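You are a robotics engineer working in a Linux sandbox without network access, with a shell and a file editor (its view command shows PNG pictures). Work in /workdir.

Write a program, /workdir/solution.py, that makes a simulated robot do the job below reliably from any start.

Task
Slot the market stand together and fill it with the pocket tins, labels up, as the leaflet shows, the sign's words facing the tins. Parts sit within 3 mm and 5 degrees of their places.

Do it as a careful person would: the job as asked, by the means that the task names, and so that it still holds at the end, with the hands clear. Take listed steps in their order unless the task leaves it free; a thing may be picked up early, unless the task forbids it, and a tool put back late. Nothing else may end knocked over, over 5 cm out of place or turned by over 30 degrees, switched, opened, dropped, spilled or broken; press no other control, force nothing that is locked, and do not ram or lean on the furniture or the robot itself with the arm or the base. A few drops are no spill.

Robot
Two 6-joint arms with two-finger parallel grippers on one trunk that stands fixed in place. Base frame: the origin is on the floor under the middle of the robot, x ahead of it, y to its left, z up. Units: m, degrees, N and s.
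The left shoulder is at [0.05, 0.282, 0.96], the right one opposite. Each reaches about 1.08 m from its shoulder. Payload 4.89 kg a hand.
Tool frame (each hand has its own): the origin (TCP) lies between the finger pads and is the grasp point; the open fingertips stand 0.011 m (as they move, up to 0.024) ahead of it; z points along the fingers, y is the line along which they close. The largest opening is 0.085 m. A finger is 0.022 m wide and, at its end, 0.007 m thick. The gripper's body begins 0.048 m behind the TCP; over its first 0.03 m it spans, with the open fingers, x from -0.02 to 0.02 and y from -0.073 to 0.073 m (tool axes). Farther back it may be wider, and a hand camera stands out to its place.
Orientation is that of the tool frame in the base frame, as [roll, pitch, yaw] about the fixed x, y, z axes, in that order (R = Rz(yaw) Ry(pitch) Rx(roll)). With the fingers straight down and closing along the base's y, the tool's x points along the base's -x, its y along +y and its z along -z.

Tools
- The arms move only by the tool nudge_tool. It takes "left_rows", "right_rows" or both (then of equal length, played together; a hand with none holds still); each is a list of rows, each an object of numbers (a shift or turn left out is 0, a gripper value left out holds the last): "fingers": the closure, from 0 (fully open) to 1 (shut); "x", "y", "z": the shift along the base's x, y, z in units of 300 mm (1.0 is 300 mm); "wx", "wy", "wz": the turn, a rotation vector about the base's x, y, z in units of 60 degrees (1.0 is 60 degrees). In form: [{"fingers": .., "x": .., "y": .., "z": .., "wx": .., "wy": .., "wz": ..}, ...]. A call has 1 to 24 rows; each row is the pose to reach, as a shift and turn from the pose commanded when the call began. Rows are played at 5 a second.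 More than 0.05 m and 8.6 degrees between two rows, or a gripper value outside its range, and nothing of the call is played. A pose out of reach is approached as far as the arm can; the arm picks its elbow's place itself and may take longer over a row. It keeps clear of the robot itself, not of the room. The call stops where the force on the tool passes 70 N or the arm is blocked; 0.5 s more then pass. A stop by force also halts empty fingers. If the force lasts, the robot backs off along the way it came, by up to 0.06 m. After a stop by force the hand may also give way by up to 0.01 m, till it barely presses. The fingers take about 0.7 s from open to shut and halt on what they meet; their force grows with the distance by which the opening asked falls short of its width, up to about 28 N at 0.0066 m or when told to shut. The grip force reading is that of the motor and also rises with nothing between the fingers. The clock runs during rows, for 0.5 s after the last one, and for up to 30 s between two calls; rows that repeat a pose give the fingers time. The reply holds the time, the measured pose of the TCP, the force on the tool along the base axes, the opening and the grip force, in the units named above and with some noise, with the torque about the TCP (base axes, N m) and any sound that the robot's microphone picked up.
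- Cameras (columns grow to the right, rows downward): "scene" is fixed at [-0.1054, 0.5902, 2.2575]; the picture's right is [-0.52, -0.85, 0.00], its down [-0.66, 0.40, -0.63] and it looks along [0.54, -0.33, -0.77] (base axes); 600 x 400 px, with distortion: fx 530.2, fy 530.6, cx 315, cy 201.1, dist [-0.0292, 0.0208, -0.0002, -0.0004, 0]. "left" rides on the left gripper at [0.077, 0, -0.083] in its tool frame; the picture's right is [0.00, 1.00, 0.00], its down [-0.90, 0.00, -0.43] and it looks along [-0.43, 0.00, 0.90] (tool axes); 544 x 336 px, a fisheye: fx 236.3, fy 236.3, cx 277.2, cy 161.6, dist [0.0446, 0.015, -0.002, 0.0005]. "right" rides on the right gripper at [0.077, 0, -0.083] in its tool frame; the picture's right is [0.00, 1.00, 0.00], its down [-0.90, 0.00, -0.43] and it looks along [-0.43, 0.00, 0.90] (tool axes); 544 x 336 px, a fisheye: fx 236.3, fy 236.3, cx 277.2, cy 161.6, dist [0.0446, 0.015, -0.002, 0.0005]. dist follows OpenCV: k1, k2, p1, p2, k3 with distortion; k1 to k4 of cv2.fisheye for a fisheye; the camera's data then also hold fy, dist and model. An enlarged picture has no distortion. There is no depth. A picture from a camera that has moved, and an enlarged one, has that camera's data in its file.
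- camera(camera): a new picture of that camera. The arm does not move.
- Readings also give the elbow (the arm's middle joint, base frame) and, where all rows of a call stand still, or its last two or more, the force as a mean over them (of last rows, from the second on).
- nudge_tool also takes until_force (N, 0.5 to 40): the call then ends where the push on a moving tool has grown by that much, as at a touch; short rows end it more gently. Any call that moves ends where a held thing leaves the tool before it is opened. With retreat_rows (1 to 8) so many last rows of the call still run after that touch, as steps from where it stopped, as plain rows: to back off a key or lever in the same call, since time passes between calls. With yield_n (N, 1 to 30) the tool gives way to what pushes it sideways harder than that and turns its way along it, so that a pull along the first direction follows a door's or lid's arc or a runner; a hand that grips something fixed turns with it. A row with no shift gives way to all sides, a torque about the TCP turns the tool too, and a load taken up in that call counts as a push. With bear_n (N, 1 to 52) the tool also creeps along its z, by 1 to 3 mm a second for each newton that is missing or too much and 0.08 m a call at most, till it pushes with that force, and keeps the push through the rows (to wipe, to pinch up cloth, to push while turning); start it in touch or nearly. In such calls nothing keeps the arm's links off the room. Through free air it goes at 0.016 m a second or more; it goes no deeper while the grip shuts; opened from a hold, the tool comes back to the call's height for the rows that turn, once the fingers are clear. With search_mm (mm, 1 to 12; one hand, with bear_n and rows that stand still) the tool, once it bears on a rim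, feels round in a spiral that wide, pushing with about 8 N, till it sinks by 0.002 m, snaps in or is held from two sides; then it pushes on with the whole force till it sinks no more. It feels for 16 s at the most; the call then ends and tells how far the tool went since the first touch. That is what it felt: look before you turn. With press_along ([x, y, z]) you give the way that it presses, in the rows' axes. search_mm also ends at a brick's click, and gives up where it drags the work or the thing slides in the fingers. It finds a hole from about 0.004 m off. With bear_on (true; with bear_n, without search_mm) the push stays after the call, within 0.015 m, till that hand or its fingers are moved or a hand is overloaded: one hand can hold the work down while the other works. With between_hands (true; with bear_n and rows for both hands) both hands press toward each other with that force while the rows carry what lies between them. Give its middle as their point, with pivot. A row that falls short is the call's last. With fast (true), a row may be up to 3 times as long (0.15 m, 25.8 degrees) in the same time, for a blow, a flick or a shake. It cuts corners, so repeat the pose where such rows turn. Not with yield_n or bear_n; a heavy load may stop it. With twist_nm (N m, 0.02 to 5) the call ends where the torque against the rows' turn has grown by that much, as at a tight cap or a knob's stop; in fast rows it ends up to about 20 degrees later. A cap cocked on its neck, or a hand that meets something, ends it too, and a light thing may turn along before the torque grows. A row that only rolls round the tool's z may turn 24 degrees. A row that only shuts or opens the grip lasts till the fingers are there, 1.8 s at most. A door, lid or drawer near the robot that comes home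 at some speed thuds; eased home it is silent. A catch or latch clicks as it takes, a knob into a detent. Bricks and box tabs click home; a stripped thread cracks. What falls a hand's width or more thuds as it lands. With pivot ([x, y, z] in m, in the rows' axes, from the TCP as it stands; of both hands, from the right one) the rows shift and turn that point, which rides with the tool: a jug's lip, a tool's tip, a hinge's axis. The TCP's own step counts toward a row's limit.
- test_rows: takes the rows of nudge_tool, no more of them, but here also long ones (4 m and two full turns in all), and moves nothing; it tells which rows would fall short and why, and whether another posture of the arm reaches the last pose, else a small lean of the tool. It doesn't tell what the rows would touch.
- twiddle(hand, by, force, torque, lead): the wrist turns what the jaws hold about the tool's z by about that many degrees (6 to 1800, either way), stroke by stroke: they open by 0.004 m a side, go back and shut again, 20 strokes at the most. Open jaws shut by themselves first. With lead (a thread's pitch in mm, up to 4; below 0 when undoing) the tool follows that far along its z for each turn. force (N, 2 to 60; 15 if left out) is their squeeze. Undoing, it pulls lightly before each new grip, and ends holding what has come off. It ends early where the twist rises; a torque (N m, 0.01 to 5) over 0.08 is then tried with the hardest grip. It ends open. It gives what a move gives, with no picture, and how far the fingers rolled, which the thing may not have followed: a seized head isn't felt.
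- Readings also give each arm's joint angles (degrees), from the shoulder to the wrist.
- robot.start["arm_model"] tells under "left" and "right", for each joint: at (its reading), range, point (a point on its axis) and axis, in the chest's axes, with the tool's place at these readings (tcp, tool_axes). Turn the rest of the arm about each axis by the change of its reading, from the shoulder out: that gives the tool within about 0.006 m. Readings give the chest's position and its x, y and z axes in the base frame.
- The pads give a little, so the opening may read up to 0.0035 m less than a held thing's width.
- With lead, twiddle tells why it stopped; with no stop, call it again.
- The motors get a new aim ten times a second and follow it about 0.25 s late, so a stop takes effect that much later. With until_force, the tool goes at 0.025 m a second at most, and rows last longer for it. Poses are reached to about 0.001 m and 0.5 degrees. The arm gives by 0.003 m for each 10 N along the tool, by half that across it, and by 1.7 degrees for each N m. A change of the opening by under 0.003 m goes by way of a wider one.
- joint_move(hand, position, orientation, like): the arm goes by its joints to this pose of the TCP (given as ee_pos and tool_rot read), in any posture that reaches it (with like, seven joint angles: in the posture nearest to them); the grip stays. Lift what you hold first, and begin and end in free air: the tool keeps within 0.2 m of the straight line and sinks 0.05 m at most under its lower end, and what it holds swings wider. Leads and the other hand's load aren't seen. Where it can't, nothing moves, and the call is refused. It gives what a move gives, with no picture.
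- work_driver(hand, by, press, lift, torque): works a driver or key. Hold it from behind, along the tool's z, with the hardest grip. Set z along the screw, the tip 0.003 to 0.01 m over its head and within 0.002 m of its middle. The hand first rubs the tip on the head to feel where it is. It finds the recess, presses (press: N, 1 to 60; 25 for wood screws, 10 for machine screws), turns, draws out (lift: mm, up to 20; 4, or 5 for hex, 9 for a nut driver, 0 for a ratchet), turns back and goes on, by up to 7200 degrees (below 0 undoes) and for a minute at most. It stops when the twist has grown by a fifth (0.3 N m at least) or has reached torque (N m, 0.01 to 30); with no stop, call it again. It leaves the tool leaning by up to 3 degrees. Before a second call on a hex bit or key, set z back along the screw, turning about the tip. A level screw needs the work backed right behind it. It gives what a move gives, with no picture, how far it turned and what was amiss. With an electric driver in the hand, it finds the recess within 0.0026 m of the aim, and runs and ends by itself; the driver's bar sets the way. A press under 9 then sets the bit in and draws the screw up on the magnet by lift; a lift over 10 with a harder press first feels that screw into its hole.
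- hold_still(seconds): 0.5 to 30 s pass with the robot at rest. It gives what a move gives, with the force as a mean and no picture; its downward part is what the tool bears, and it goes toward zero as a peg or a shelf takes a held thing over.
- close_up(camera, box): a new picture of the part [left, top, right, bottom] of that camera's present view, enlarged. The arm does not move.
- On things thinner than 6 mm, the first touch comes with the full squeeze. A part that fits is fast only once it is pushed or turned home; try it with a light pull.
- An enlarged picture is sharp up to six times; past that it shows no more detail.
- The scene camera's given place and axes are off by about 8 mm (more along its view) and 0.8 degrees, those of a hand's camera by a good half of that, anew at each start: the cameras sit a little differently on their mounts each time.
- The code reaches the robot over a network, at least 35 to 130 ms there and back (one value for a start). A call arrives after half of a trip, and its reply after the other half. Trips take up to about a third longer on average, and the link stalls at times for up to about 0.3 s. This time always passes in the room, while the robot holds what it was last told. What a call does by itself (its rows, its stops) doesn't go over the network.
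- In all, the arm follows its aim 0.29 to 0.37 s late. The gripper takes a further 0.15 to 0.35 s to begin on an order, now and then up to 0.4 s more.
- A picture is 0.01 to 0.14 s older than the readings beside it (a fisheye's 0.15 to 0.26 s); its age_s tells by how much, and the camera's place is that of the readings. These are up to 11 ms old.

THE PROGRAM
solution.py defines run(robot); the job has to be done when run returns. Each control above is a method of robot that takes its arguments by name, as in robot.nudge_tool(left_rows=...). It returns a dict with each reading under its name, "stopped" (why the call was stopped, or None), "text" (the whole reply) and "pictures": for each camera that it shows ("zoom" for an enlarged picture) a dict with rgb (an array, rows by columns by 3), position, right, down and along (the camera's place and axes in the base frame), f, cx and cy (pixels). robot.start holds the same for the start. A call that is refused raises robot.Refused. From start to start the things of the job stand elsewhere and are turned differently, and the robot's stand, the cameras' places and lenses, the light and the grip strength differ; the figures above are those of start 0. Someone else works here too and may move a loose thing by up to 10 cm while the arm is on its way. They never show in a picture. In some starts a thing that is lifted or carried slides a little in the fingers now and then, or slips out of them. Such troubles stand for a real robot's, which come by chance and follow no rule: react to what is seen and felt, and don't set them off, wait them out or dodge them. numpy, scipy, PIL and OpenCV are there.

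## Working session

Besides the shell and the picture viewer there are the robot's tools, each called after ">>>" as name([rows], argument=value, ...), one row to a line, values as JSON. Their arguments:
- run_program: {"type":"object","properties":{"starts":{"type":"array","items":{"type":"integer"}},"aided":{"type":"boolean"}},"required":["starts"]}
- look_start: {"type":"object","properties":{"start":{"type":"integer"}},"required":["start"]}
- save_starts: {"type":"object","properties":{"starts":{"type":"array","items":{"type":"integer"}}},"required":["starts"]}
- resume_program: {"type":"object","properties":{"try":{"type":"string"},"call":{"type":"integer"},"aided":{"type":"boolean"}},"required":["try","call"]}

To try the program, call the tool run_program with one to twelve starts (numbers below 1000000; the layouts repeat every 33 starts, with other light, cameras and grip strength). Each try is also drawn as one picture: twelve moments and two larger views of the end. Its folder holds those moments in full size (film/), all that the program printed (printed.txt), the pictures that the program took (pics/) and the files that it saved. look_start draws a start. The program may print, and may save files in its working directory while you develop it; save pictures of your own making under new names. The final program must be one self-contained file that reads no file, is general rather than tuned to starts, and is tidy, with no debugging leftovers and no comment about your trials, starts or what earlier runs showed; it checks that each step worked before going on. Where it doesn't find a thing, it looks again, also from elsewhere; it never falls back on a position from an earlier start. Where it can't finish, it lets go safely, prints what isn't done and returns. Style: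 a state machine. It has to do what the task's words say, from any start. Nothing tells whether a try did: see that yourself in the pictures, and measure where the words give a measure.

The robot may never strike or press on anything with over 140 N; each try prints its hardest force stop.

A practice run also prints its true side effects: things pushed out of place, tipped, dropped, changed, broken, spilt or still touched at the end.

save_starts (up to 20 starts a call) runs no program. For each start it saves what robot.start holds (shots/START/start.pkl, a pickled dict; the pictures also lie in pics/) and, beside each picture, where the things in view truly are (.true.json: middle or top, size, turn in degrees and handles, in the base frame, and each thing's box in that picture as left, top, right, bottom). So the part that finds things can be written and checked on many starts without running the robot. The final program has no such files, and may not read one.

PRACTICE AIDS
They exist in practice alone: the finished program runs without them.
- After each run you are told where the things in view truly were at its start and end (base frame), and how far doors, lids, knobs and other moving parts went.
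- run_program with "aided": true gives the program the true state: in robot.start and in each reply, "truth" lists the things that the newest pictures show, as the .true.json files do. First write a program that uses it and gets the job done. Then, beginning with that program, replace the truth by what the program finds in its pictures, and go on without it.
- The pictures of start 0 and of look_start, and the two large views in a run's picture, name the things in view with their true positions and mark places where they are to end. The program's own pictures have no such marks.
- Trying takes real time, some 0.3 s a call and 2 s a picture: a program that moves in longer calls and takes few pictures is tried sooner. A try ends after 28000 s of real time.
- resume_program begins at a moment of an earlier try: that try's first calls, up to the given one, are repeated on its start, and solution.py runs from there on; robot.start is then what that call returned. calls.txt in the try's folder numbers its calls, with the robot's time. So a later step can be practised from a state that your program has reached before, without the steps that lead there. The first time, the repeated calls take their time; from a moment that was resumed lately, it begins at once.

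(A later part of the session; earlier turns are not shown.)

```bash
cd /workdir && cat src/d_world.py
```

```text
# ---------------------------------------------------------------- what stands on the desk

LEAFLET = Solid(boxes_mm((195, 560, -300, 250, -22, 40), (210, 560, -300, 250, -22, 270)))
ROOM = [Solid(boxes_mm((-240, 560, -610, 620, -60, -22))),  # the desk
        Solid(boxes_mm((-900, 560, -700, -602, -60, 900))),  # the wall beside it
        Solid(boxes_mm((-900, 560, 582, 900, -60, 142), (-900, 560, 700, 900, 142, 260),
                       (-220, 120, 700, 1000, 142, 540))),  # the counter on its other side, and what stands on it
        LEAFLET]
UNSEEN = Solid(boxes_mm((-240, 200, -610, 620, -22, 140)))
LOW_THINGS = Solid(boxes_mm((-240, 200, -610, 620, -22, 8)))
RACK = boxes_mm((-78, -52, -14, 14, 0, 13), (52, 78, -14, 14, 0, 13))
FIXTURES = {  # what a part comes on, in the part's frame
    SIDE: (RACK, boxes_mm((-140, 132, -71, 211, -9, 0))),
    SIGN: (RACK, boxes_mm((-136, 136, -19, 263, -9, 0))),
    SHELF: (boxes_mm((-64, -51, -45, 45, -8, 0), (51, 64, -45, 45, -8, 0)),)}
SPOTS = [(-0.03, -0.40), (-0.03, -0.20), (-0.10, 0.03), (0.0, 0.28)]
MORE_SPOTS = [(0.04, -0.25), (-0.14, -0.25), (-0.14, -0.48), (0.08, -0.48), (-0.14, 0.0), (0.05, 0.0),
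              (-0.12, 0.22), (0.08, 0.22), (0.0, 0.42)]
SPINS = {SIDE: (0,), SHELF: (0, 180), SIGN: (0,), TIN: range(0, 360, 15)}  # turns that leave a thing the same
REST_Z = {SIDE: MAT_Z, SHELF: MAT_Z + 8 * MM, SIGN: MAT_Z}
FALLEN_ROLLS = {SIDE: range(-90, 91, 30), SIGN: range(-90, 91, 30), SHELF: (0, 180, -25, 25), TIN: (0, 45, 90, 135, 180)}


class Thing:
    def __init__(self, shape, pose, colour=None):
        self.shape, self.pose, self.colour, self.place = shape, pose, colour, None
        self.first_pose, self.astray = pose, False  # astray: it was lost and found again, and may lie anyhow
        self.failed = []  # the tool's poses of grasps that came to nothing

    @property
    def solid(self):
        return Solid(self.shape.boxes, self.pose)

    @property
    def middle(self):
        return carry(self.pose, self.shape.middle)

    def outline(self, margin=0.0):
        return carry(self.pose, corners_of(self.shape.boxes, margin))


class Place:
    """Where a thing belongs: on the plinth, or on what fills the places below it."""

    def __init__(self, name, shape, spot, depth, below=(), colour=None):
        self.name, self.shape, self.spot, self.depth = name, shape, spot, depth
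        self.below, self.colour, self.thing, self.tries = below, colour, None, 0

    @property
    def rise(self):
        """How much too high a thing lies that has not gone in."""
        return self.depth

    def home(self):
        points = [carry(place.thing.pose, self.spot) for place in self.below]
        if self.shape is SIDE:
            return self.below[0].thing.pose @ shift(*self.spot)
        if self.shape is TIN:
            return shift(*points[0])
        x, y, _ = points[1] - points[0]
        return shift(*np.mean(points, axis=0)) @ turn("z", np.degrees(np.arctan2(y, x)))

    def holds(self, pose):
        """Whether a thing at this pose sits here."""
        home = self.home()
        x, y, z = carry(pose, self.shape.middle) - carry(home, self.shape.middle)
        angle = min(gap_between(pose, home @ turn("z", spin))[1] for spin in SPINS[self.shape])
        return np.hypot(x, y) < 4.5 * MM and abs(z) < 3 * MM and (tilt_of(pose) < 4.5 if self.shape.round else angle < 2.5)

    def cradles(self, pose):
        """Whether a thing at this pose has only to be slid home."""
        return False

    def fill(self, thing):
        thing.pose = placed(thing.pose, [*thing.pose[:2, 3], self.home()[2, 3]])
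        thing.place, self.thing = self, thing

    def empty(self):
        self.thing.place, self.thing = None, None


class Forks(Place):
    """The sign's place: the slots in the sides' posts. Its own notches then drop over the slots' floors."""

    rise = NOTCH

    def __init__(self, sides):
        super().__init__("sign", SIGN, (FORK_X, 0, SIGN_SEAT), FORK_TOP - SIGN_SEAT, sides)

    def notches(self, pose):
        """How far the notches of a sign at this pose are from where they belong: along it, across it and up."""
        points = np.array([(-GROOVE_Y, 0, 0), (GROOVE_Y, 0, 0)])
        return carry(inverse(self.home()) @ pose, points) - points

    def cradles(self, pose):
        return (np.abs(self.notches(pose)) < (12 * MM, 4 * MM, NOTCH + 4 * MM)).all()


class Rest(Place):
    """A spot at which a thing is set down for the time being."""

    def __init__(self, shape, pose):
        super().__init__("rest", shape, pose, 13 * MM if shape in (SIDE, SIGN) else 2 * MM)

    def home(self):
        return self.spot


def places_on(plinth):
    """The places in the leaflet's order."""
    ground = Place("plinth", PLINTH, None, 0)
    ground.thing = plinth
    sides = [Place(f"{name} side", SIDE, (GROOVE_X, y, -GROOVE_DEPTH), GROOVE_DEPTH, [ground])
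             for name, y in (("left", GROOVE_Y), ("right", -GROOVE_Y))]
    shelves = [Place(f"{name} shelf", SHELF, (x, 0, z), TAB_HEIGHT, sides)
               for name, (x, z) in zip(("lowest", "middle", "top"), TABS)]
    tins = [Place(f"{colour} tin {number}", TIN, (x, 0, POCKET_FLOOR), 11 * MM - POCKET_FLOOR, [shelf], colour)
            for colour, shelf in zip(ROW_COLOURS, shelves) for number, x in enumerate(POCKETS, 1)]
    return sides + shelves + tins + [Forks(sides)]


def salve_of(r, g, b):
    return "lavender" if b > g else "comfrey" if g > r else "calendula"


def label_of(pose, view, solids=()):
    """Which salve the label at this pose stands for; None if no printed label is seen there."""
    x, y = np.mgrid[-16:17:1.0, -16:17:1.0].reshape(2, -1)
    points = carry(pose, np.c_[x, y, np.full_like(x, 19)][np.hypot(x, y) < 16.5] * MM)
    points = points[view.shows(points, solids)]
    if len(points) < 300:
        return None
    colours = view.colours(points)
    r, g, b = np.median(colours, axis=0)
    darkest = colours[:, np.argmin((r, g, b))]
    printed = (np.percentile(darkest, 96) - np.median(darkest)) / max(r, g, b)
    log("label", pose[:3, 3] * 1e3, (r, g, b), "printed %.2f" % printed, level=2)  #dev
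    return salve_of(r, g, b) if printed >= 0.1 else None


def could_be(colour, pose, view, solids=()):
    """Whether the colours at this pose are those of such a tin: its label, its band, or its bare bottom."""
    sight = unit(carry(inverse(pose), view.camera[:3, 3]) - TIN.middle)
    if sight[2] > 0.5:
        return label_of(pose, view, solids) == colour
    around = np.arctan2(sight[1], sight[0]) + np.linspace(-0.8, 0.8, 15)
    radius, z = (12 * MM, 0) if sight[2] < -0.6 else (19.6 * MM, 5 * MM)
    points = carry(pose, np.c_[radius * np.cos(around), radius * np.sin(around), np.full_like(around, z)])
    rgb = np.median(view.colours(points), axis=0)
    vivid = np.ptp(rgb) / (rgb.max() + 1)
    log("tin colours", rgb, "%.2f" % sight[2], level=2)  #dev
    return vivid < 0.2 if sight[2] < -0.6 else vivid > 0.2 and salve_of(*rgb) == colour


def faced(pose, view, solids=()):
    """The sign's pose, turned round if need be so that its lettered face, bordered in green, is where the view shows it."""
    x, z = np.mgrid[-110:111:2.0, 16:61:2.0].reshape(2, -1)
    eye = carry(inverse(pose), view.camera[:3, 3])
    points = carry(pose, np.c_[x, np.full_like(x, np.copysign(3, eye[1])), z] * MM)
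    points = points[view.shows(points, solids)]
    if len(points) < 600 or abs(eye[1]) < 0.2 * np.linalg.norm(eye):
        return pose
    r, g, _ = view.colours(points).T
    log("sign face", np.sign(eye[1]), "%.2f" % np.mean(g > r), len(points))  #dev
    return pose if (np.mean(g > r) > 0.1) == (eye[1] < 0) else pose @ turn("z", 180)


class Desk:
    """The things that have been seen, and the fixtures that hold them."""

    def __init__(self):
        self.plinth = Thing(PLINTH, np.eye(4))
        self.things, self.lost, self.fixtures = [], [], []
        self.places, self.surveyed = places_on(self.plinth), False

    def solids(self, *without):
        return [thing.solid for thing in [self.plinth, *self.things] if thing not in without]

    @property
    def stand(self):
        return [self.plinth] + [thing for thing in self.things if thing.place]

    def loose(self, shape, colour=None):
        return [t for t in self.things if t.shape is shape and not t.place and colour in (None, t.colour)]

    def count(self, shape, colour=None):
        return sum(t.shape is shape and colour in (None, t.colour) for t in self.things)

    def missing(self):
        wanted = [(SIDE, None, 2), (SHELF, None, 3), (SIGN, None, 1)] + [(TIN, c, 3) for c in ROW_COLOURS]
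        return {shape for shape, colour, number in wanted if self.count(shape, colour) < number}

    def move_stand(self, pose):
        """The plinth is at this pose, and what is on it has gone along."""
        change = pose @ inverse(self.plinth.pose)
        for thing in self.stand:
            thing.pose = change @ thing.pose

    def is_free(self, shape, pose, *without):
        """Whether a thing could be at this pose without being inside a known one."""
        shrink = 7 * MM if shape.round else 3 * MM
        reach = np.ptp(shape.skin, axis=0) / 2
        core = shape.middle + np.maximum(1 - shrink / reach, 0) * (shape.skin - shape.middle)
        apart = 0 if self.surveyed or shape.round else 8 * MM  # the parts come in racks, with room between them
        return clearance(carry(pose, core), [LEAFLET, *self.solids(*without)]) > apart

    def add(self, thing):
        if not self.surveyed:
            self.fixtures += [Solid(boxes, thing.pose) for boxes in FIXTURES.get(thing.shape, ())]
        for lost in self.lost:
            if (lost.shape, lost.colour) == (thing.shape, thing.colour):
                thing.first_pose, thing.astray = lost.first_pose, True
                self.lost.remove(lost)
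                break
        self.things.append(thing)

    def lose(self, thing):
        self.things.remove(thing)
        self.lost.append(thing)

    def ghosts(self):
        """Where lost parts may still stand: as last seen, or straight below."""
        return [Solid(grown(thing.shape.boxes, 8 * MM), shift(z=-drop) @ thing.pose)
                for thing in self.lost if thing.shape is not TIN
                for drop in (0, thing.outline()[:, 2].min() - MAT_Z)]

    def refind(self, thing, view):
        """The best fit of a thing near where it was last seen."""
        guesses, sigma = [thing.pose], (6, 6, 6, 5, 5, 5) if thing.astray else (5, 5, 3, 1, 1, 3)
        if thing.shape is TIN:
            sigma, (*at, z) = (5, 5, 8, 15, 15, 0), thing.pose[:3, 3]
            posture = thing.pose if tilt_of(thing.pose) > 30 else np.eye(4)
            for height in (z - 0.006, z + 0.006):
                guesses += scan(TIN, [placed(posture, height * UP)], [view], np.subtract(at, 0.014), np.add(at, 0.014), 2 * MM, 1)
        fits = [fit_pose(thing.shape, guess, [view], sigma, 4 * MM, self.solids(thing)) for guess in guesses]
        return max(fits, key=lambda fit: fit.count)

    def fallen_guesses(self, lost, view, spot):
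        shape, (x, y, _) = lost.shape, lost.pose[:3, 0]
        step, rise, count = (2.5 * MM, 0.035, 12) if shape.round else (5 * MM, 0.022, 4)
        low, high = np.maximum(spot[:2] - 0.16, (-0.25, -0.61)), np.minimum(spot[:2] + 0.16, (0.22, 0.6))
        near = [thing for thing in self.things if np.linalg.norm((thing.middle - spot)[:2]) < 0.2]
        top = max((thing.outline()[:, 2].max() for thing in near if thing.shape is not SIDE), default=0)
        heights = np.arange(DESK_Z + 6 * MM, max(min(top + 0.012, lost.middle[2]), 0.01), rise)
        for roll, height in itertools.product(FALLEN_ROLLS[shape], heights):
            headings = range(0, 360, 20 if roll % 180 else 360)
            if not shape.round:
                headings = np.degrees(np.arctan2(y, x)) + np.arange(-60, 61, 4)
            turns = [shape.resting(turn("xz", [roll, heading]), height) for heading in headings]
            yield from scan(shape, turns, [view], low, high, step, count)

    def notice_fallen(self, lost, view, spot):
        """Add a lost thing if a view shows it near a spot, lying in whatever way and on whatever."""
        shape, solids = lost.shape, self.solids()
        pushed = () if shape.round else self.loose(TIN)  # a falling part may have knocked them aside
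        sigma, reach = ((15, 15, 15, 12, 12, 0), 4 * MM) if shape.round else ((15, 15, 15, 12, 12, 12), 10 * MM)

        def plausible(pose):
            eye = view.camera[:3, 3]
            sight = unit(carry(pose, shape.middle) - eye)
            twin = any(np.linalg.norm(np.cross(t.middle - eye, sight)) < 0.016 for t in self.things if t.shape.round)
            sunk = carry(pose, shape.skin)[:, 2].min() < DESK_Z - 0.012
            return not sunk and not (twin and shape.round) and self.is_free(shape, pose, *pushed)

        def ranked(guesses):
            fits = [fit_pose(shape, guess, [view], sigma, reach, solids) for guess in guesses]
            return sorted((fit for fit in fits if plausible(fit.pose)), key=lambda fit: -fit.merit)

        leans = [shift(*shape.middle) @ turn(axis, degrees) @ shift(*-shape.middle)
                 for axis, degrees in zip("xxxyy", (0, -10, 10, -10, 10))]
        for fit in ranked(fit.pose @ lean for fit in ranked(self.fallen_guesses(lost, view, spot))[:8] for lean in leans):
            log("fallen?", shape.name, ps(fit.pose), "%.2f" % fit.support, fit.count, level=2)  #dev
            if fit.good(0.7, 90) if not shape.round else fit.good(0.66, 30) and could_be(lost.colour, fit.pose, view, solids):
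                log("found fallen", shape.name, ps(fit.pose), "%.2f" % fit.support, fit.count)  #dev
                self.add(Thing(shape, fit.pose, lost.colour))
                break

    def notice(self, shape, view, spot, radius):
        """Add the things of this shape that a view shows near a spot."""
        front = -0.24 if shape is TIN else -0.21
        low, high = np.maximum(spot[:2] - radius, (front, -0.6)), np.minimum(spot[:2] + radius, (0.2, 0.6))
        if shape is TIN:
            turns, sigma = [shift(z=z) for z in (DESK_Z, MAT_Z)], (5, 5, 4, 8, 8, 0)
            guesses = scan(shape, turns, [view], low, high, 2.5 * MM, 24)
            for base in self.stand if self.surveyed else ():
                outline = base.outline(0.01)
                if base.shape in (PLINTH, SHELF) and (outline[:, :2].min(0) < high).all() and (outline[:, :2].max(0) > low).all():
                    turns = [shift(z=carry(base.pose, base.shape.skin)[:, 2].max() - depth) for depth in (0, 5 * MM)]
                    guesses += scan(shape, turns, [view], outline[:, :2].min(0), outline[:, :2].max(0), 2.5 * MM, 6)
        else:
            headings = range(-180, 180, 3) if self.surveyed else range(-12, 13, 3)
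            turns, sigma = [shift(z=REST_Z[shape]) @ turn("z", a) for a in headings], (5, 5, 3, 0.5, 0.3, 3)
            guesses = scan(shape, turns, [view], low, high, 4 * MM, 8)
        for _ in range(2):
            fits = [fit_pose(shape, guess, [view], sigma, 4 * MM, self.solids()) for guess in guesses
                    if self.is_free(shape, guess)]
            known = len(self.things)
            for fit in sorted(fits, key=lambda fit: -fit.count):
                log("candidate", shape.name, ps(fit.pose), "%.2f" % fit.support, fit.count, level=2)  #dev
                if not (fit.good(0.62, 30) if shape is TIN else fit.good(0.68, 100)) or not self.is_free(shape, fit.pose):
                    continue
                colour = label_of(fit.pose, view, self.solids()) if shape is TIN else None
                if colour or shape is not TIN:
                    self.add(Thing(shape, fit.pose, colour))
                    log("found", shape.name, colour or "", ps(fit.pose), "%.2f" % fit.support, fit.count)  #dev
            if len(self.things) == known or shape is TIN:
                break
```

```bash
cd /workdir && cat src/e_plan.py
```

```text
# ---------------------------------------------------------------- choosing a grasp

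LIFT = 0.04
HOVER = 0.022  # how high over its place's mouth a thing is brought
PLAY = {SIDE: 0.018, SHELF: 0.012, SIGN: 0.02, TIN: 0.016}  # how much wider than the thing the hand opens
RELEASE_PLAY = 0.007
LEAN_COST = 2.0
LEANS = {SIDE: (0,), SHELF: (0, 2, 4, 6), SIGN: (0, 2, 4, 6, 7, 8, 9, 10, 12, 14), TIN: (0,)}


def back(tool, distance):
    return tool @ shift(z=-distance)


def standoff(shape, grip):
    """How far the hand has to draw back along its fingers to be clear of the thing."""
    x, _, z = carry(inverse(grip), shape.skin).T
    return max(0.05, 0.04 - z[np.abs(x) < 0.022].min())


def open_width(shape, grip):
    return min(shape.width(grip) + PLAY[shape], FULL_OPENING)


def pinch(x, heading, tilt, width, height):
    """A grip from above on something that lies flat, with the lowest corner of the fingertips at this height."""
    lean = np.radians(abs(tilt))
    return shift(x * MM, 0, (height + 11 * np.sin(lean)) * MM) @ hand_pose(heading, tilt) @ shift(z=-fingertip(width * MM))


def fallen_options(shape):
    """Ways to pick up a thing that has fallen over, from which it has to be passed to the other hand."""
    for heading, tilt, face in itertools.product((0, 180), (0, -12, 12, -25, 25), (1, -1)):
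        cost, over = 0.3 * abs(tilt), turn("x", -90 * face)
        if shape is SIDE:
            yield cost, shift(0, -face * 4.5 * MM, 38.5 * MM) @ over @ pinch(-13, heading, tilt, 77, 1.2)
        elif shape is SIGN:
            for x in (0, -20, 20, -40, 40):
                yield cost + 0.1 * abs(x), shift(0, -face * 3 * MM, 31 * MM) @ over @ pinch(x, heading, tilt, 62, 1)
        elif shape is SHELF and face > 0 and heading == 0:
            for x in (-30, 30, -15, 15, 0):
                yield cost, shift(z=11 * MM) @ turn("x", 180) @ pinch(x, 0, tilt, 52, 1.5)
        elif shape is TIN and face > 0:
            yield cost, shift(0, -20 * MM, 9.5 * MM) @ over @ pinch(0, heading, tilt, 19, 14)
            if heading == 0:
                yield cost, shift(z=19 * MM) @ turn("x", 180) @ pinch(0, 0, tilt, 40, 6)


def grip_options(shape):
    """Ways to hold a thing: what each costs, and the tool's pose in the thing's frame."""
    tip = fingertip(np.ptp(shape.spans[1]))
    for heading, tilt in itertools.product((0, 180), range(-65, 66, 5)):
        hand, sine, cosine = hand_pose(heading, tilt), abs(np.sin(np.radians(tilt))), np.cos(np.radians(tilt))
        if shape is TIN and heading == 0 and abs(tilt) <= 45:
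            edge = np.clip(0.2 * tilt, -6, 6) * MM
            for cost, height in ((0, 7 * MM), (3, 11 * MM)):
                height += (11 * MM - abs(edge)) * sine
                yield cost + 0.1 * abs(tilt - 10), shift(z=height) @ hand @ shift(-edge, 0, -tip)
        elif shape is SIDE and abs(tilt) <= 45:
            for x, z in itertools.product((25, 45), (58, 64, 70, 82)):
                yield 0.1 * abs(tilt - 15) + 0.25 * (z - 58) + 0.5 * (x - 25), shift(x * MM, 0, z * MM) @ hand
        elif shape is SHELF and heading == 0 and abs(tilt) <= 55:
            for x in (0, -15, 15, -30, 30):
                yield 0.1 * (abs(tilt) + abs(x)), shift(x * MM, 0, tip * cosine + 11 * MM * sine - 4 * MM) @ hand
                if abs(tilt) <= 25:  # for a shelf that has no room under it
                    yield 8 + 0.1 * (abs(tilt) + abs(x)), pinch(x, 0, tilt, 52, 1.5)
        elif shape is SIGN:
            for x, z in itertools.product(range(-100, 101, 20), (30, 38, 46, 52, 58)):
                yield 0.06 * (abs(tilt) + abs(x)) + 0.2 * (z - 30), shift(x * MM, 0, z * MM) @ hand


@functools.lru_cache(maxsize=None)
def grips(shape, options=grip_options):
    """The grips in which only the pads touch the thing, cheapest first."""
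    clear = [(cost, grip) for cost, grip in options(shape) if clearance(
        carry(grip, bare_hand(min(shape.width(grip) + 0.012, FULL_OPENING))), [Solid(shape.boxes)]) > 3 * MM]
    return sorted(clear, key=lambda option: option[0])


def centred(shape, grip, pad_offset):
    """A grip once the fingers have shut: they centre the thing, and close along one of its axes."""
    if shape.round and shape.closing_axis(grip) != 2:
        grip = turn("z", -heading_of(grip)) @ grip
    axis = shape.closing_axis(grip)
    line, closing = np.eye(3)[axis], grip[:3, 1] * np.sign(grip[axis, 1])
    position = grip[:3, 3] + line * (shape.spans[axis].mean() - grip[axis, 3])
    return placed(twist(np.r_[0, 0, 0, np.cross(closing, line)]) @ grip, position) @ shift(y=-pad_offset)


def find_in_hand(shape, grip, views, solids, pads_known):
    """The fit of a held thing, which may have slid down or swivelled between the pads; the holding hand's view is first."""
    tool, sigma = views[0].tool, (3, 0.5, 3, 0.3, 4, 0.3)
    tools = [tool @ shift(y=y * MM) for y in ((0,) if pads_known else range(-3, 4))]
    fit = max((fit_pose(shape, at @ inverse(grip), views, sigma, 1.2 * MM, solids) for at in tools), key=lambda fit: fit.count)
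    if fit.support > 0.78:
        return fit
    drop, fits = 0.01 + 0.3 * np.ptp(shape.skin[:, 2]), []
    for at, swivels in itertools.product(tools[1::2] or tools, np.arange(-32.5, 33, 2.5).reshape(9, 3)):
        turns = [at @ turn("y", swivel) @ inverse(grip) for swivel in swivels]
        for guess in scan(shape, turns, views[-1:], (-0.01, -drop), (0.01, 0.008), 1.5 * MM, 2, fit.pose[:3, [0, 2]].T):
            guess = fit_pose(shape, guess, views[-1:], sigma, 2.5 * MM, solids).pose
            fits.append(fit_pose(shape, guess, views, sigma, 1.2 * MM, solids))
    other = max(fits, key=lambda fit: fit.merit, default=fit)
    return other if other.support > fit.support + 0.1 and other.count > fit.count else fit


def leaning(place, lean):
    """A place's pose, tipped toward the robot about the line at which the thing enters."""
    home = place.home()
    pivot = home[:3, 3] + (place.depth - 5 * MM if place.shape is SIGN else 5 * MM) * UP
    return shift(*pivot) @ turn("y", -lean) @ shift(*-pivot) @ home


def strain(arm, poses, opening, solids, margin=0.8 * MM):
    """What it costs the arm to pass these poses, the first being the one at work; infinite if it can't."""
    if any(arm.posture(pose, 150)[0] < SPARE_REACH + 2 * MM for pose in poses):
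        return np.inf
    rooms = []
    for pose in poses:
        rooms.append(arm.room(pose, bare_hand(opening), solids))
        if rooms[-1][1] < margin:
            return np.inf
    spares, frees = np.array(rooms).T
    twisted = abs(wrap(heading_of(poses[0]) - arm.bearing(poses[0][:3, 3])))
    tight = max(0, 0.006 - frees[1:].min()) + max(0, 0.8 * MM - frees[0])
    return 120 * max(0, 0.04 - spares.min()) + 1500 * tight + 30 * (0.03 - frees[-1]) + 0.01 * twisted


def best_pick(arm, thing, grip, solids):
    """The cost and the tool's pose of the best way to take a thing with this grip."""
    options, clear = [], standoff(thing.shape, grip)
    for spin in SPINS[thing.shape]:
        tool = thing.pose @ turn("z", spin) @ grip
        poses = [tool, back(tool, 0.008), back(tool, 0.025), back(tool, clear), shift(z=LIFT) @ tool]
        gaps = [gap_between(tool, failed) for failed in thing.failed]
        repeats = sum(distance < 0.015 and angle < 20 for distance, angle in gaps)
        options.append((8 * repeats + strain(arm, poses, open_width(thing.shape, grip), solids), tool))
    return min(options, key=lambda option: option[0])


def best_put(arm, place, grip, solids, margin=0.8 * MM):
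    """The cost and the thing's pose of the best way to fill a place with this grip."""
    best, clear = (np.inf, place.home()), standoff(place.shape, grip)
    for lean, spin in itertools.product(LEANS[place.shape], SPINS[place.shape]):
        if LEAN_COST * lean < best[0]:
            seat = leaning(place, lean) @ turn("z", spin)
            tool = seat @ grip
            poses = [tool, back(tool, 0.008), seat @ shift(z=place.depth + HOVER) @ grip, back(tool, clear)]
            cost = LEAN_COST * lean + strain(arm, poses, place.shape.width(grip) + RELEASE_PLAY, solids, margin)
            best = min(best, (cost, seat), key=lambda option: option[0])
    return best


def plan_grasp(arm, thing, place, solids, limit=np.inf):
    """The cost and the tool's pose of the best grasp for bringing a thing to a place, if any costs under the limit."""
    best = None
    for cost, grip in grips(thing.shape):
        if cost < limit:
            more, tool = best_pick(arm, thing, grip, solids)
            cost += more
        if cost < limit:
            cost += best_put(arm, place, grip, solids)[0]
        if cost < limit:
            limit, best = cost, tool
    return limit, best


def takes(taker, place, held, solids):
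    """The grips, with their costs, that keep clear of the hand that holds the thing and can put it in its place."""
    shape = place.shape
    hand = [Solid(hand_boxes(open_width(shape, held)), back(held, way)) for way in (0, 0.025)]
    for cost, grip in grips(shape):
        bulk = bare_hand(open_width(shape, grip))
        free = [take for take in (turn("z", spin) @ grip for spin in SPINS[shape])
                if all(clearance(carry(back(take, way), bulk), hand) > 6 * MM for way in (0, 0.025, 0.05))]
        more = best_put(taker, place, grip, solids)[0] if free else np.inf
        yield from ((cost + more, take) for take in free[::max(1, len(free) // 2)] if more < np.inf)


def meetings(giver, taker, place, held, solids):
    """Ways to pass a thing to the hand that will place it, best first: cost, the thing's pose and the taker's grip."""
    shape, options = place.shape, []
    choice = [(cost, take, back(take, standoff(shape, take)))
              for cost, take in itertools.islice(takes(taker, place, held, solids), 10)]
    leans = [(0, 0), *itertools.product(range(0, 360, 30), (25, 50, 75, 95))]
    for lean, roll, x, z in itertools.product(leans, range(0, 360, 30), (0.72, 0.6), (0.2, 0.28)):
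        tool = inverse(giver.desk) @ placed(hand_pose(*lean) @ turn("z", roll), (x, 0, giver.desk[2, 3] + z))
        pose = tool @ inverse(held)
        for cost, take, waiting in choice if giver.posture(tool, 150)[0] > 0.02 else ():
            if all(taker.posture(pose @ grip, 150)[0] > 0.02 for grip in (take, waiting)):
                rising = 2 + tool[2, 2] + (pose @ take)[2, 2]
                options.append((cost + 20 * (0.5 + z - x) + 4 * rising, pose, take, waiting))  # low over the desk is safest
    for cost, pose, take, waiting in sorted(options, key=lambda option: option[0]):
        links = Solid(cubes(giver.posture(pose @ held)[1], LINK_RADIUS + 0.02))
        hand, bulk = Solid(hand_boxes(FULL_OPENING), pose @ held), bare_hand(FULL_OPENING)
        if (giver.room(pose @ held, loaded_hand(shape, held), solids)[1] > 0.025
                and all(taker.room(pose @ grip, bulk, [*solids, links, giver.berth])[1] > 0.015
                        and clearance(taker.posture(pose @ grip)[1], [hand], 0.1) > LINK_RADIUS + 0.02
                        for grip in (take, waiting))):
            yield cost, pose, take


def plan_rescue(giver, taker, thing, place, solids):
    """The cost and the tool's pose of the best grasp on a fallen thing from which it can be passed on."""
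    picks = [(cost + more, tool, grip) for cost, grip in grips(thing.shape, fallen_options)
             for more, tool in [best_pick(giver, thing, grip, solids)] if more < np.inf]
    for cost, tool, grip in sorted(picks, key=lambda pick: pick[0])[:6]:
        for more, _, _ in meetings(giver, taker, place, grip, solids):
            return cost + more, tool
    return np.inf, None


def best_push(arm, sign, end, solids):
    """The cost and the tool's pose of the best way to touch an end of the sign with the edge of the shut fingers."""
    options = []
    for inward, lean, tilt in itertools.product((1, -1), range(-45, 46, 15), (20, 0)):
        hand = turn("x", lean) @ hand_pose(90 + 90 * end * inward, inward * tilt)
        tool = sign.pose @ shift(end * 114 * MM, 0, 42 * MM) @ hand @ shift(inward * 11 * MM, 0, -fingertip(0))
        pushed, beside = (shift(*end * way * sign.pose[:3, 0]) @ tool for way in (-0.012, 0.012))
        cost = strain(arm, [shift(z=-8 * MM) @ pushed, beside, back(beside, 0.05)], 0, solids)
        options.append((cost + 0.03 * abs(lean) - 0.1 * tilt, tool))
    return min(options, key=lambda option: option[0])


def next_aim(misses, slack):
    """The sideways offset at which a thing most likely goes in, given those at which it did not."""
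    cell = 0.2 * MM
    grid = np.stack(np.meshgrid(*[np.arange(-15, 16) * cell] * 2, indexing="ij"), -1)
    belief = (1 + np.sum((grid / (0.7 * MM + 0.6 * np.array(slack))) ** 2, 2)) ** -3.0
    for miss in misses:
        belief *= 1 - 0.8 * np.exp(-np.sum(((grid - miss) / slack) ** 4, 2))
    spread = np.hypot(0.6 * np.array(slack), 0.3 * MM) / cell
    chance = cv2.GaussianBlur(belief, (0, 0), spread[1], sigmaY=spread[0], borderType=cv2.BORDER_CONSTANT)
    return grid[np.unravel_index(chance.argmax(), chance.shape)]
```

```bash
cd /workdir && sed -n 1,330p src/f_job.py
```

```text
# ---------------------------------------------------------------- the job

SLACK = {SIDE: (0.7 * MM, 2 * MM), SHELF: (2 * MM, 2 * MM), TIN: (1.5 * MM, 1.5 * MM), SIGN: (30 * MM, 1.2 * MM)}
PECKS = 3  # tries to get a thing in between two looks at it
ASIDE = 3.5 * MM  # how far along from its notches the sign is first stood in the forks
MOST_TRIES, MOST_HALTS = 8, 12


class State(enum.Enum):
    FIND_PLINTH = enum.auto()
    CALIBRATE = enum.auto()
    SURVEY = enum.auto()
    CHOOSE = enum.auto()
    SEARCH = enum.auto()
    INSPECT = enum.auto()
    APPROACH = enum.auto()
    GRASP = enum.auto()
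    OFFER = enum.auto()
    TAKE_OVER = enum.auto()
    CARRY = enum.auto()
    ALIGN = enum.auto()
    SEAT = enum.auto()
    RELEASE = enum.auto()
    SLIDE = enum.auto()
    VERIFY = enum.auto()
    RECOVER = enum.auto()
    REVIEW = enum.auto()
    FINISH = enum.auto()
    DONE = enum.auto()


class Job:
    def __init__(self, robot):
        self.robot = robot
        self.arms = [Arm(robot, name) for name in ("left", "right")]
        self.desk = Desk()
        self.state = State.FIND_PLINTH
        self.arm = self.place = self.thing = None  # who takes what where
        self.grip = None  # the tool's pose in the thing's frame
        self.origin = self.seat_pose = None  # the thing's pose where it was taken, and relative to its place's home
        self.take = None  # the other hand's grip, where the thing has to change hands
        self.sighting = self.halted = None
        self.holding, self.misses, self.doubted, self.looks, self.halts = False, [], [], 0, 0

    def step(self):
        try:
            self.state = getattr(self, self.state.name.lower())()
        except Halted as halt:
            log("HALTED", halt)  #dev
            if self.state in (State.APPROACH, State.GRASP):
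                self.thing.failed.append(self.thing.pose @ self.grip)
            self.halted, self.state = halt.arm, State.RECOVER
        except self.robot.Refused as refusal:
            print("Refused:", refusal)
            self.state = State.DONE if self.state is State.FINISH else State.RECOVER

    # Getting about.

    def other(self, arm):
        return self.arms[1 - self.arms.index(arm)]

    def nearest_arms(self, point):
        return sorted(self.arms, key=lambda arm: np.linalg.norm(carry(arm.desk, point) - arm.base))

    def carries(self, arm):
        return self.holding and arm is self.arm

    def bulk(self, arm, opening=FULL_OPENING):
        return loaded_hand(self.thing.shape, self.grip) if self.carries(arm) else bare_hand(opening)

    def fixed(self, *without):
        """What is in the way of either arm."""
        without += (self.thing,) if self.holding else ()
        solids = [*ROOM, *self.desk.fixtures, *self.desk.ghosts(), *self.desk.solids(*without)]
        return solids if self.desk.surveyed else solids + [UNSEEN]

    def obstacles(self, arm):
        other = self.other(arm)
        return self.fixed() + other.solids + ([self.thing.solid, other.berth] if self.carries(other) else [])

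    def travel(self, arm, goal, opening=FULL_OPENING):
        """Go to a pose if there is a clear way; an empty hand may first have to draw back."""
        bulk, solids = self.bulk(arm, min(opening, arm.opening)), self.obstacles(arm) + [LOW_THINGS]
        corners = arm.route(arm.target, goal, bulk, solids)
        if self.carries(arm):
            if corners:
                arm.follow(corners, length=0.03)
            return bool(corners)
        drawn_back = back(arm.target, 0.06)
        if not corners and arm.room(drawn_back, bulk, solids)[1] > arm.room(arm.target, bulk, solids)[1]:
            corners = arm.route(drawn_back, goal, bulk, solids)
            corners = corners and [drawn_back, *corners]
        if corners:
            arm.follow(corners, opening)
        return bool(corners)

    def park(self, arm):
        position = arm.base + (0.38, 0.6 * arm.offset, 0.14)
        goal = inverse(arm.desk) @ placed(hand_pose(0, 0), position)
        return gap_between(arm.pose, goal)[0] < 0.01 or self.travel(arm, goal)

    def view(self, arm, point, swing, tilt, distance, radius):
        """Look at the surroundings of a point, from a side given by swing; None if the arm can't get there."""
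        if not self.carries(self.other(arm)):
            self.park(self.other(arm))
        poses = arm.vantages(point, arm.bearing(point) + swing, tilt, distance, self.bulk(arm), self.obstacles(arm))
        if not any(self.travel(arm, pose) for pose in itertools.islice(poses, 3)):
            return None
        axes = (arm.pose @ arm.eye)[:3, :2].T
        return arm.look(point + radius * np.vstack([axes, -axes]))

    # Finding the way round the desk.

    def sight_plinth(self, arm, swing, tilt, distance, slack, depths=(0,)):
        """A view of the plinth and its pose there, if it is within slack of where it is thought to be."""
        pose = self.desk.plinth.pose
        view = self.view(arm, pose[:3, 3], swing, tilt, distance, 0.165 + slack / 2)
        if view is None:
            return None
        headings, at = np.arange(-5, 5.1, 2.5) if slack < 0.1 else np.arange(-45, 46, 3), pose[:2, 3]
        guesses = [guess for z in depths for guess in
                   scan(PLINTH, [shift(z=z) @ turn("z", heading_of(pose) + a) for a in headings], [view],
                        at - slack - 0.01, at + slack + 0.01, 4 * MM, 1)]
        solids = self.desk.solids(self.desk.plinth)
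        fits = [fit_pose(PLINTH, guess, [view], (10, 10, 20, 1, 1, 3), 5 * MM, solids) for guess in guesses]
        fit = max(fits, key=lambda fit: fit.count, default=None)
        log(arm.name, "plinth", fit and (ps(fit.pose), round(fit.support, 2), fit.count))  #dev
        return (view, fit.pose) if fit and fit.good(0.6, 100) else None

    def follow_stand(self, arm):
        """Look for the plinth anew, in case it was moved; tells whether it was found."""
        for swing in (0, -40, 40):
            sighting = self.sight_plinth(arm, swing, 0, 0.42, 0.12)
            if sighting:
                self.desk.move_stand(shift(*sighting[1][:2, 3]) @ turn("z", heading_of(sighting[1])))
                return True
        return False

    def find_plinth(self):
        pictures = list(self.robot.start["pictures"].values())
        for _ in range(3):
            for rough in spot_plinth(pictures):
                for arm in self.arms:
                    arm.desk = rough
                arm = self.nearest_arms(np.zeros(3))[0]
                sighting = self.sight_plinth(arm, 0, 0, 0.44, 0.072, np.arange(-0.072, 0.073, 0.012))
                if sighting:
                    for arm in self.arms:
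                        arm.desk = rough @ placed(turn("z", heading_of(sighting[1])), sighting[1][:3, 3])
                    return State.CALIBRATE
            for arm in self.arms:
                self.park(arm)
            pictures = [self.robot.camera(camera=name)["pictures"][name] for name in ("scene", "left", "right")]
        return State.FINISH

    def calibrate(self):
        for arm in self.nearest_arms(np.zeros(3)):
            if arm.calibrated or np.linalg.norm(arm.desk[:2, 3] - arm.base[:2]) > 1.03:
                continue
            sightings = []
            for swing, tilt, distance in 2 * [(-55, 0, 0.32), (0, -18, 0.3), (55, 0, 0.32), (0, 22, 0.34),
                                              (-30, 15, 0.36), (30, 15, 0.36)]:
                sighting = self.sight_plinth(arm, swing, tilt, distance, 0.024, np.arange(-0.024, 0.025, 0.012))
                if sighting and gap_between(sighting[1], self.desk.plinth.pose)[0] < 0.02:
                    sightings.append(sighting)
                elif self.follow_stand(arm):
                    sightings = []
                if len(sightings) >= 4:
                    arm.calibrate(sightings[-4:], self.desk.plinth.pose)
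                if arm.calibrated:
                    break
            log(arm.name, "desk", ps(arm.desk))  #dev
            if arm.calibrated and not self.other(arm).calibrated:
                self.other(arm).desk = arm.desk
        return State.SURVEY if any(arm.calibrated for arm in self.arms) else State.FINISH

    def scout(self, spot, swing, distance=0.37):
        """Look down on a spot of the desk for the things that are missing."""
        point = np.array([*spot, MAT_Z])
        views = (self.view(arm, point, swing, -5, distance, 0.62 * distance)
                 for arm in self.nearest_arms(point) if arm.calibrated)
        view = next(filter(None, views), None)
        for shape in (SIDE, SIGN, SHELF, TIN):
            if view and shape in self.desk.missing():
                self.desk.notice(shape, view, point, 0.26 if shape is TIN else 0.16)
        return view

    def survey(self):
        for spot in SPOTS[::-1] if self.arms[0].pose[0, 3] > self.arms[1].pose[0, 3] else SPOTS:
            self.scout(spot, 0)
        for spot in MORE_SPOTS:
            if self.desk.missing() - {TIN}:
                self.scout(spot, 0)
        self.desk.surveyed = True
        return State.CHOOSE

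    def search(self):
        """Look for what is missing: first where it was last seen, then all over the desk."""
        wanted = self.place.shape, self.place.colour
        known = len(self.desk.loose(*wanted))
        lost = next((thing for thing in self.desk.lost[::-1] if (thing.shape, thing.colour) == wanted), None)
        swings = np.roll((-50, 0, 50), -self.place.tries)
        near = [(lost.middle[:2], swing) for swing in swings] if lost else []
        for spot, swing in near + [(spot, swings[0]) for spot in SPOTS + MORE_SPOTS]:
            view = self.scout(spot, swing, 0.33 if self.place.shape is TIN else 0.38)
            if view and lost in self.desk.lost and (lost.shape is TIN or np.linalg.norm(lost.middle[:2] - spot) < 0.2):
                self.desk.notice_fallen(lost, view, np.array([*spot, MAT_Z]))
            if len(self.desk.loose(*wanted)) > known:
                break
        return State.CHOOSE

    def lose_track(self):
        self.desk.lose(self.thing)
        return State.SEARCH

    # Taking a thing.

    def plan(self, arm, thing, limit=np.inf):
        """The cost and the tool's pose of the best grasp, from which the thing may have to change hands."""
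        cost, tool = plan_grasp(arm, thing, self.place, self.fixed(thing), limit)
        if tool is None and tilt_of(thing.pose) > 30 and self.other(arm).calibrated:
            cost, tool = plan_rescue(arm, self.other(arm), thing, self.place, self.fixed(thing))
            cost += 20
        return cost, tool

    def choose(self):
        self.place = next((place for place in self.desk.places if not place.thing), None)
        if self.place is None:
            return State.REVIEW
        self.place.tries += 1
        if self.place.tries > MOST_TRIES:
            return State.FINISH
        best, last_arm = np.inf, self.arm
        for thing in self.desk.loose(self.place.shape, self.place.colour):
            if self.place.cradles(thing.pose):
                self.thing = thing
                return State.SLIDE
            for arm in self.nearest_arms(thing.middle):
                reach = np.linalg.norm((carry(arm.desk, thing.middle) - arm.base)[:2])
                extra = 0.6 * (arm is not last_arm) + 12 * max(0, reach - 0.7)
                extra += 25 * (0.6 - abs(thing.pose[1, 3])) * (thing.shape is SHELF)
                extra -= 100 * thing.astray  # it may lie in the way of the others
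                if arm.calibrated:
                    cost, tool = self.plan(arm, thing, best - extra)
                    if tool is not None and cost + extra < best:
                        best, self.arm, self.thing, self.grip = cost + extra, arm, thing, inverse(thing.pose) @ tool
        log(self.place.name, "cost %.1f" % best, best < np.inf and (self.arm.name, ps(self.thing.pose), ps(self.grip)))  #dev
        return State.INSPECT if best < np.inf else State.SEARCH

    def inspect(self):
        """Look at the thing from one side, and settle on the grasp."""
        arm, thing = self.arm, self.thing
        facing = wrap(heading_of(thing.pose @ self.grip) - arm.bearing(thing.middle))
        swing = facing - np.copysign(45, facing)
        small = thing.shape is TIN
        view = self.view(arm, thing.middle, swing, 10, 0.19 if small else 0.28, 0.08 if small else 0.14)
        fit = view and self.desk.refind(thing, view)
        log("inspect", fit and (ps(fit.pose), round(fit.support, 2), fit.count))  #dev
        if not fit or not fit.good() or (small and not could_be(thing.colour, fit.pose, view)):
            return self.lose_track()
        thing.pose, self.sighting = faced(fit.pose, view, self.desk.solids(thing)) if thing.shape is SIGN else fit.pose, view
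        if self.place.holds(thing.pose):
            self.place.fill(thing)
            return State.CHOOSE
        self.desk.notice(TIN, view, thing.middle, 0.1)
        _, tool = self.plan(arm, thing)
        if tool is None:
            return State.CHOOSE
        self.grip = inverse(thing.pose) @ tool
        return State.APPROACH

    def approach(self):
        arm, thing = self.arm, self.thing
        waiting = back(thing.pose @ self.grip, standoff(thing.shape, self.grip))
        if not self.travel(arm, waiting, open_width(thing.shape, self.grip)):
            thing.failed.append(thing.pose @ self.grip)
            return State.CHOOSE
        view = arm.look(thing.outline(0.01))
        sigma = (3, 3, 3, 6, 6, 0) if thing.shape is TIN else (3, 3, 3, 3, 3, 3) if thing.astray else (3, 3, 3, 1, 1, 2)
        solids = self.desk.solids(thing)
        fit = fit_pose(thing.shape, thing.pose, [self.sighting, view], sigma, 2 * MM, solids)
        log("approach", ps(fit.pose), np.round(fit.shares, 2) * 100, fit.count, ps(self.grip))  #dev
        if not fit.good() and not fit_pose(thing.shape, fit.pose, [view], np.array(sigma) / 3, 1.5 * MM, solids).good(0.7):
            return self.lose_track()
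        thing.pose = fit.pose
        return State.GRASP

    def grasps_it(self):
        return abs(self.arm.opening - self.thing.shape.width(self.grip)) < 3.5 * MM

    def close_on(self, arm, pose, grip):
        """Feel the way to a grip on the thing at this pose, and shut; gives the grip that the hand then has, if any."""
        shape, pad_offset = self.thing.shape, arm.pad_offset or 0
        tool = pose @ grip @ shift(y=-pad_offset)
        arm.settle(back(tool, 0.03))
        stopped = arm.feel(tool, 6, 0.004)
        log("grasp", stopped, ps(inverse(tool) @ arm.pose), arm.force)  #dev
        miss = gap_between(arm.pose, tool)[0]
        if not stopped and miss > SETTLED:
            arm.settle(tool)
        if not stopped or miss < 3 * MM:
            arm.set_fingers(0)
            log("closed", arm.opening * 1e3, arm.read("grip_force"), arm.force)  #dev
            if abs(arm.opening - shape.width(grip)) < 3.5 * MM:
                return centred(shape, inverse(pose) @ arm.pose, pad_offset)
        self.withdraw(arm, grip, PLAY[shape])
        return None

    def withdraw(self, arm, grip, play):
        self.holding &= arm is not self.arm
        arm.set_fingers(self.thing.shape.width(grip) + play)
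        arm.follow([back(arm.target, standoff(self.thing.shape, grip))], length=0.015)

    def grasp(self):
        arm, thing = self.arm, self.thing
        grip = self.close_on(arm, thing.pose, self.grip)
        if grip is None:
            thing.failed.append(thing.pose @ self.grip)
            return self.lose_track()
        self.grip, self.origin, self.holding, self.looks = grip, arm.pose @ inverse(grip), True, 0
        arm.follow([shift(z=LIFT) @ arm.target], length=0.008)
        log("lifted", arm.opening * 1e3, arm.force)  #dev
        return State.CARRY

    # Passing a thing that had fallen over to the other hand.

    def refit_swivel(self):
        """Find how far the thing has swivelled between the pads; gives the angle."""
        arm, thing = self.arm, self.thing
        thing.pose = arm.pose @ inverse(self.grip)
```

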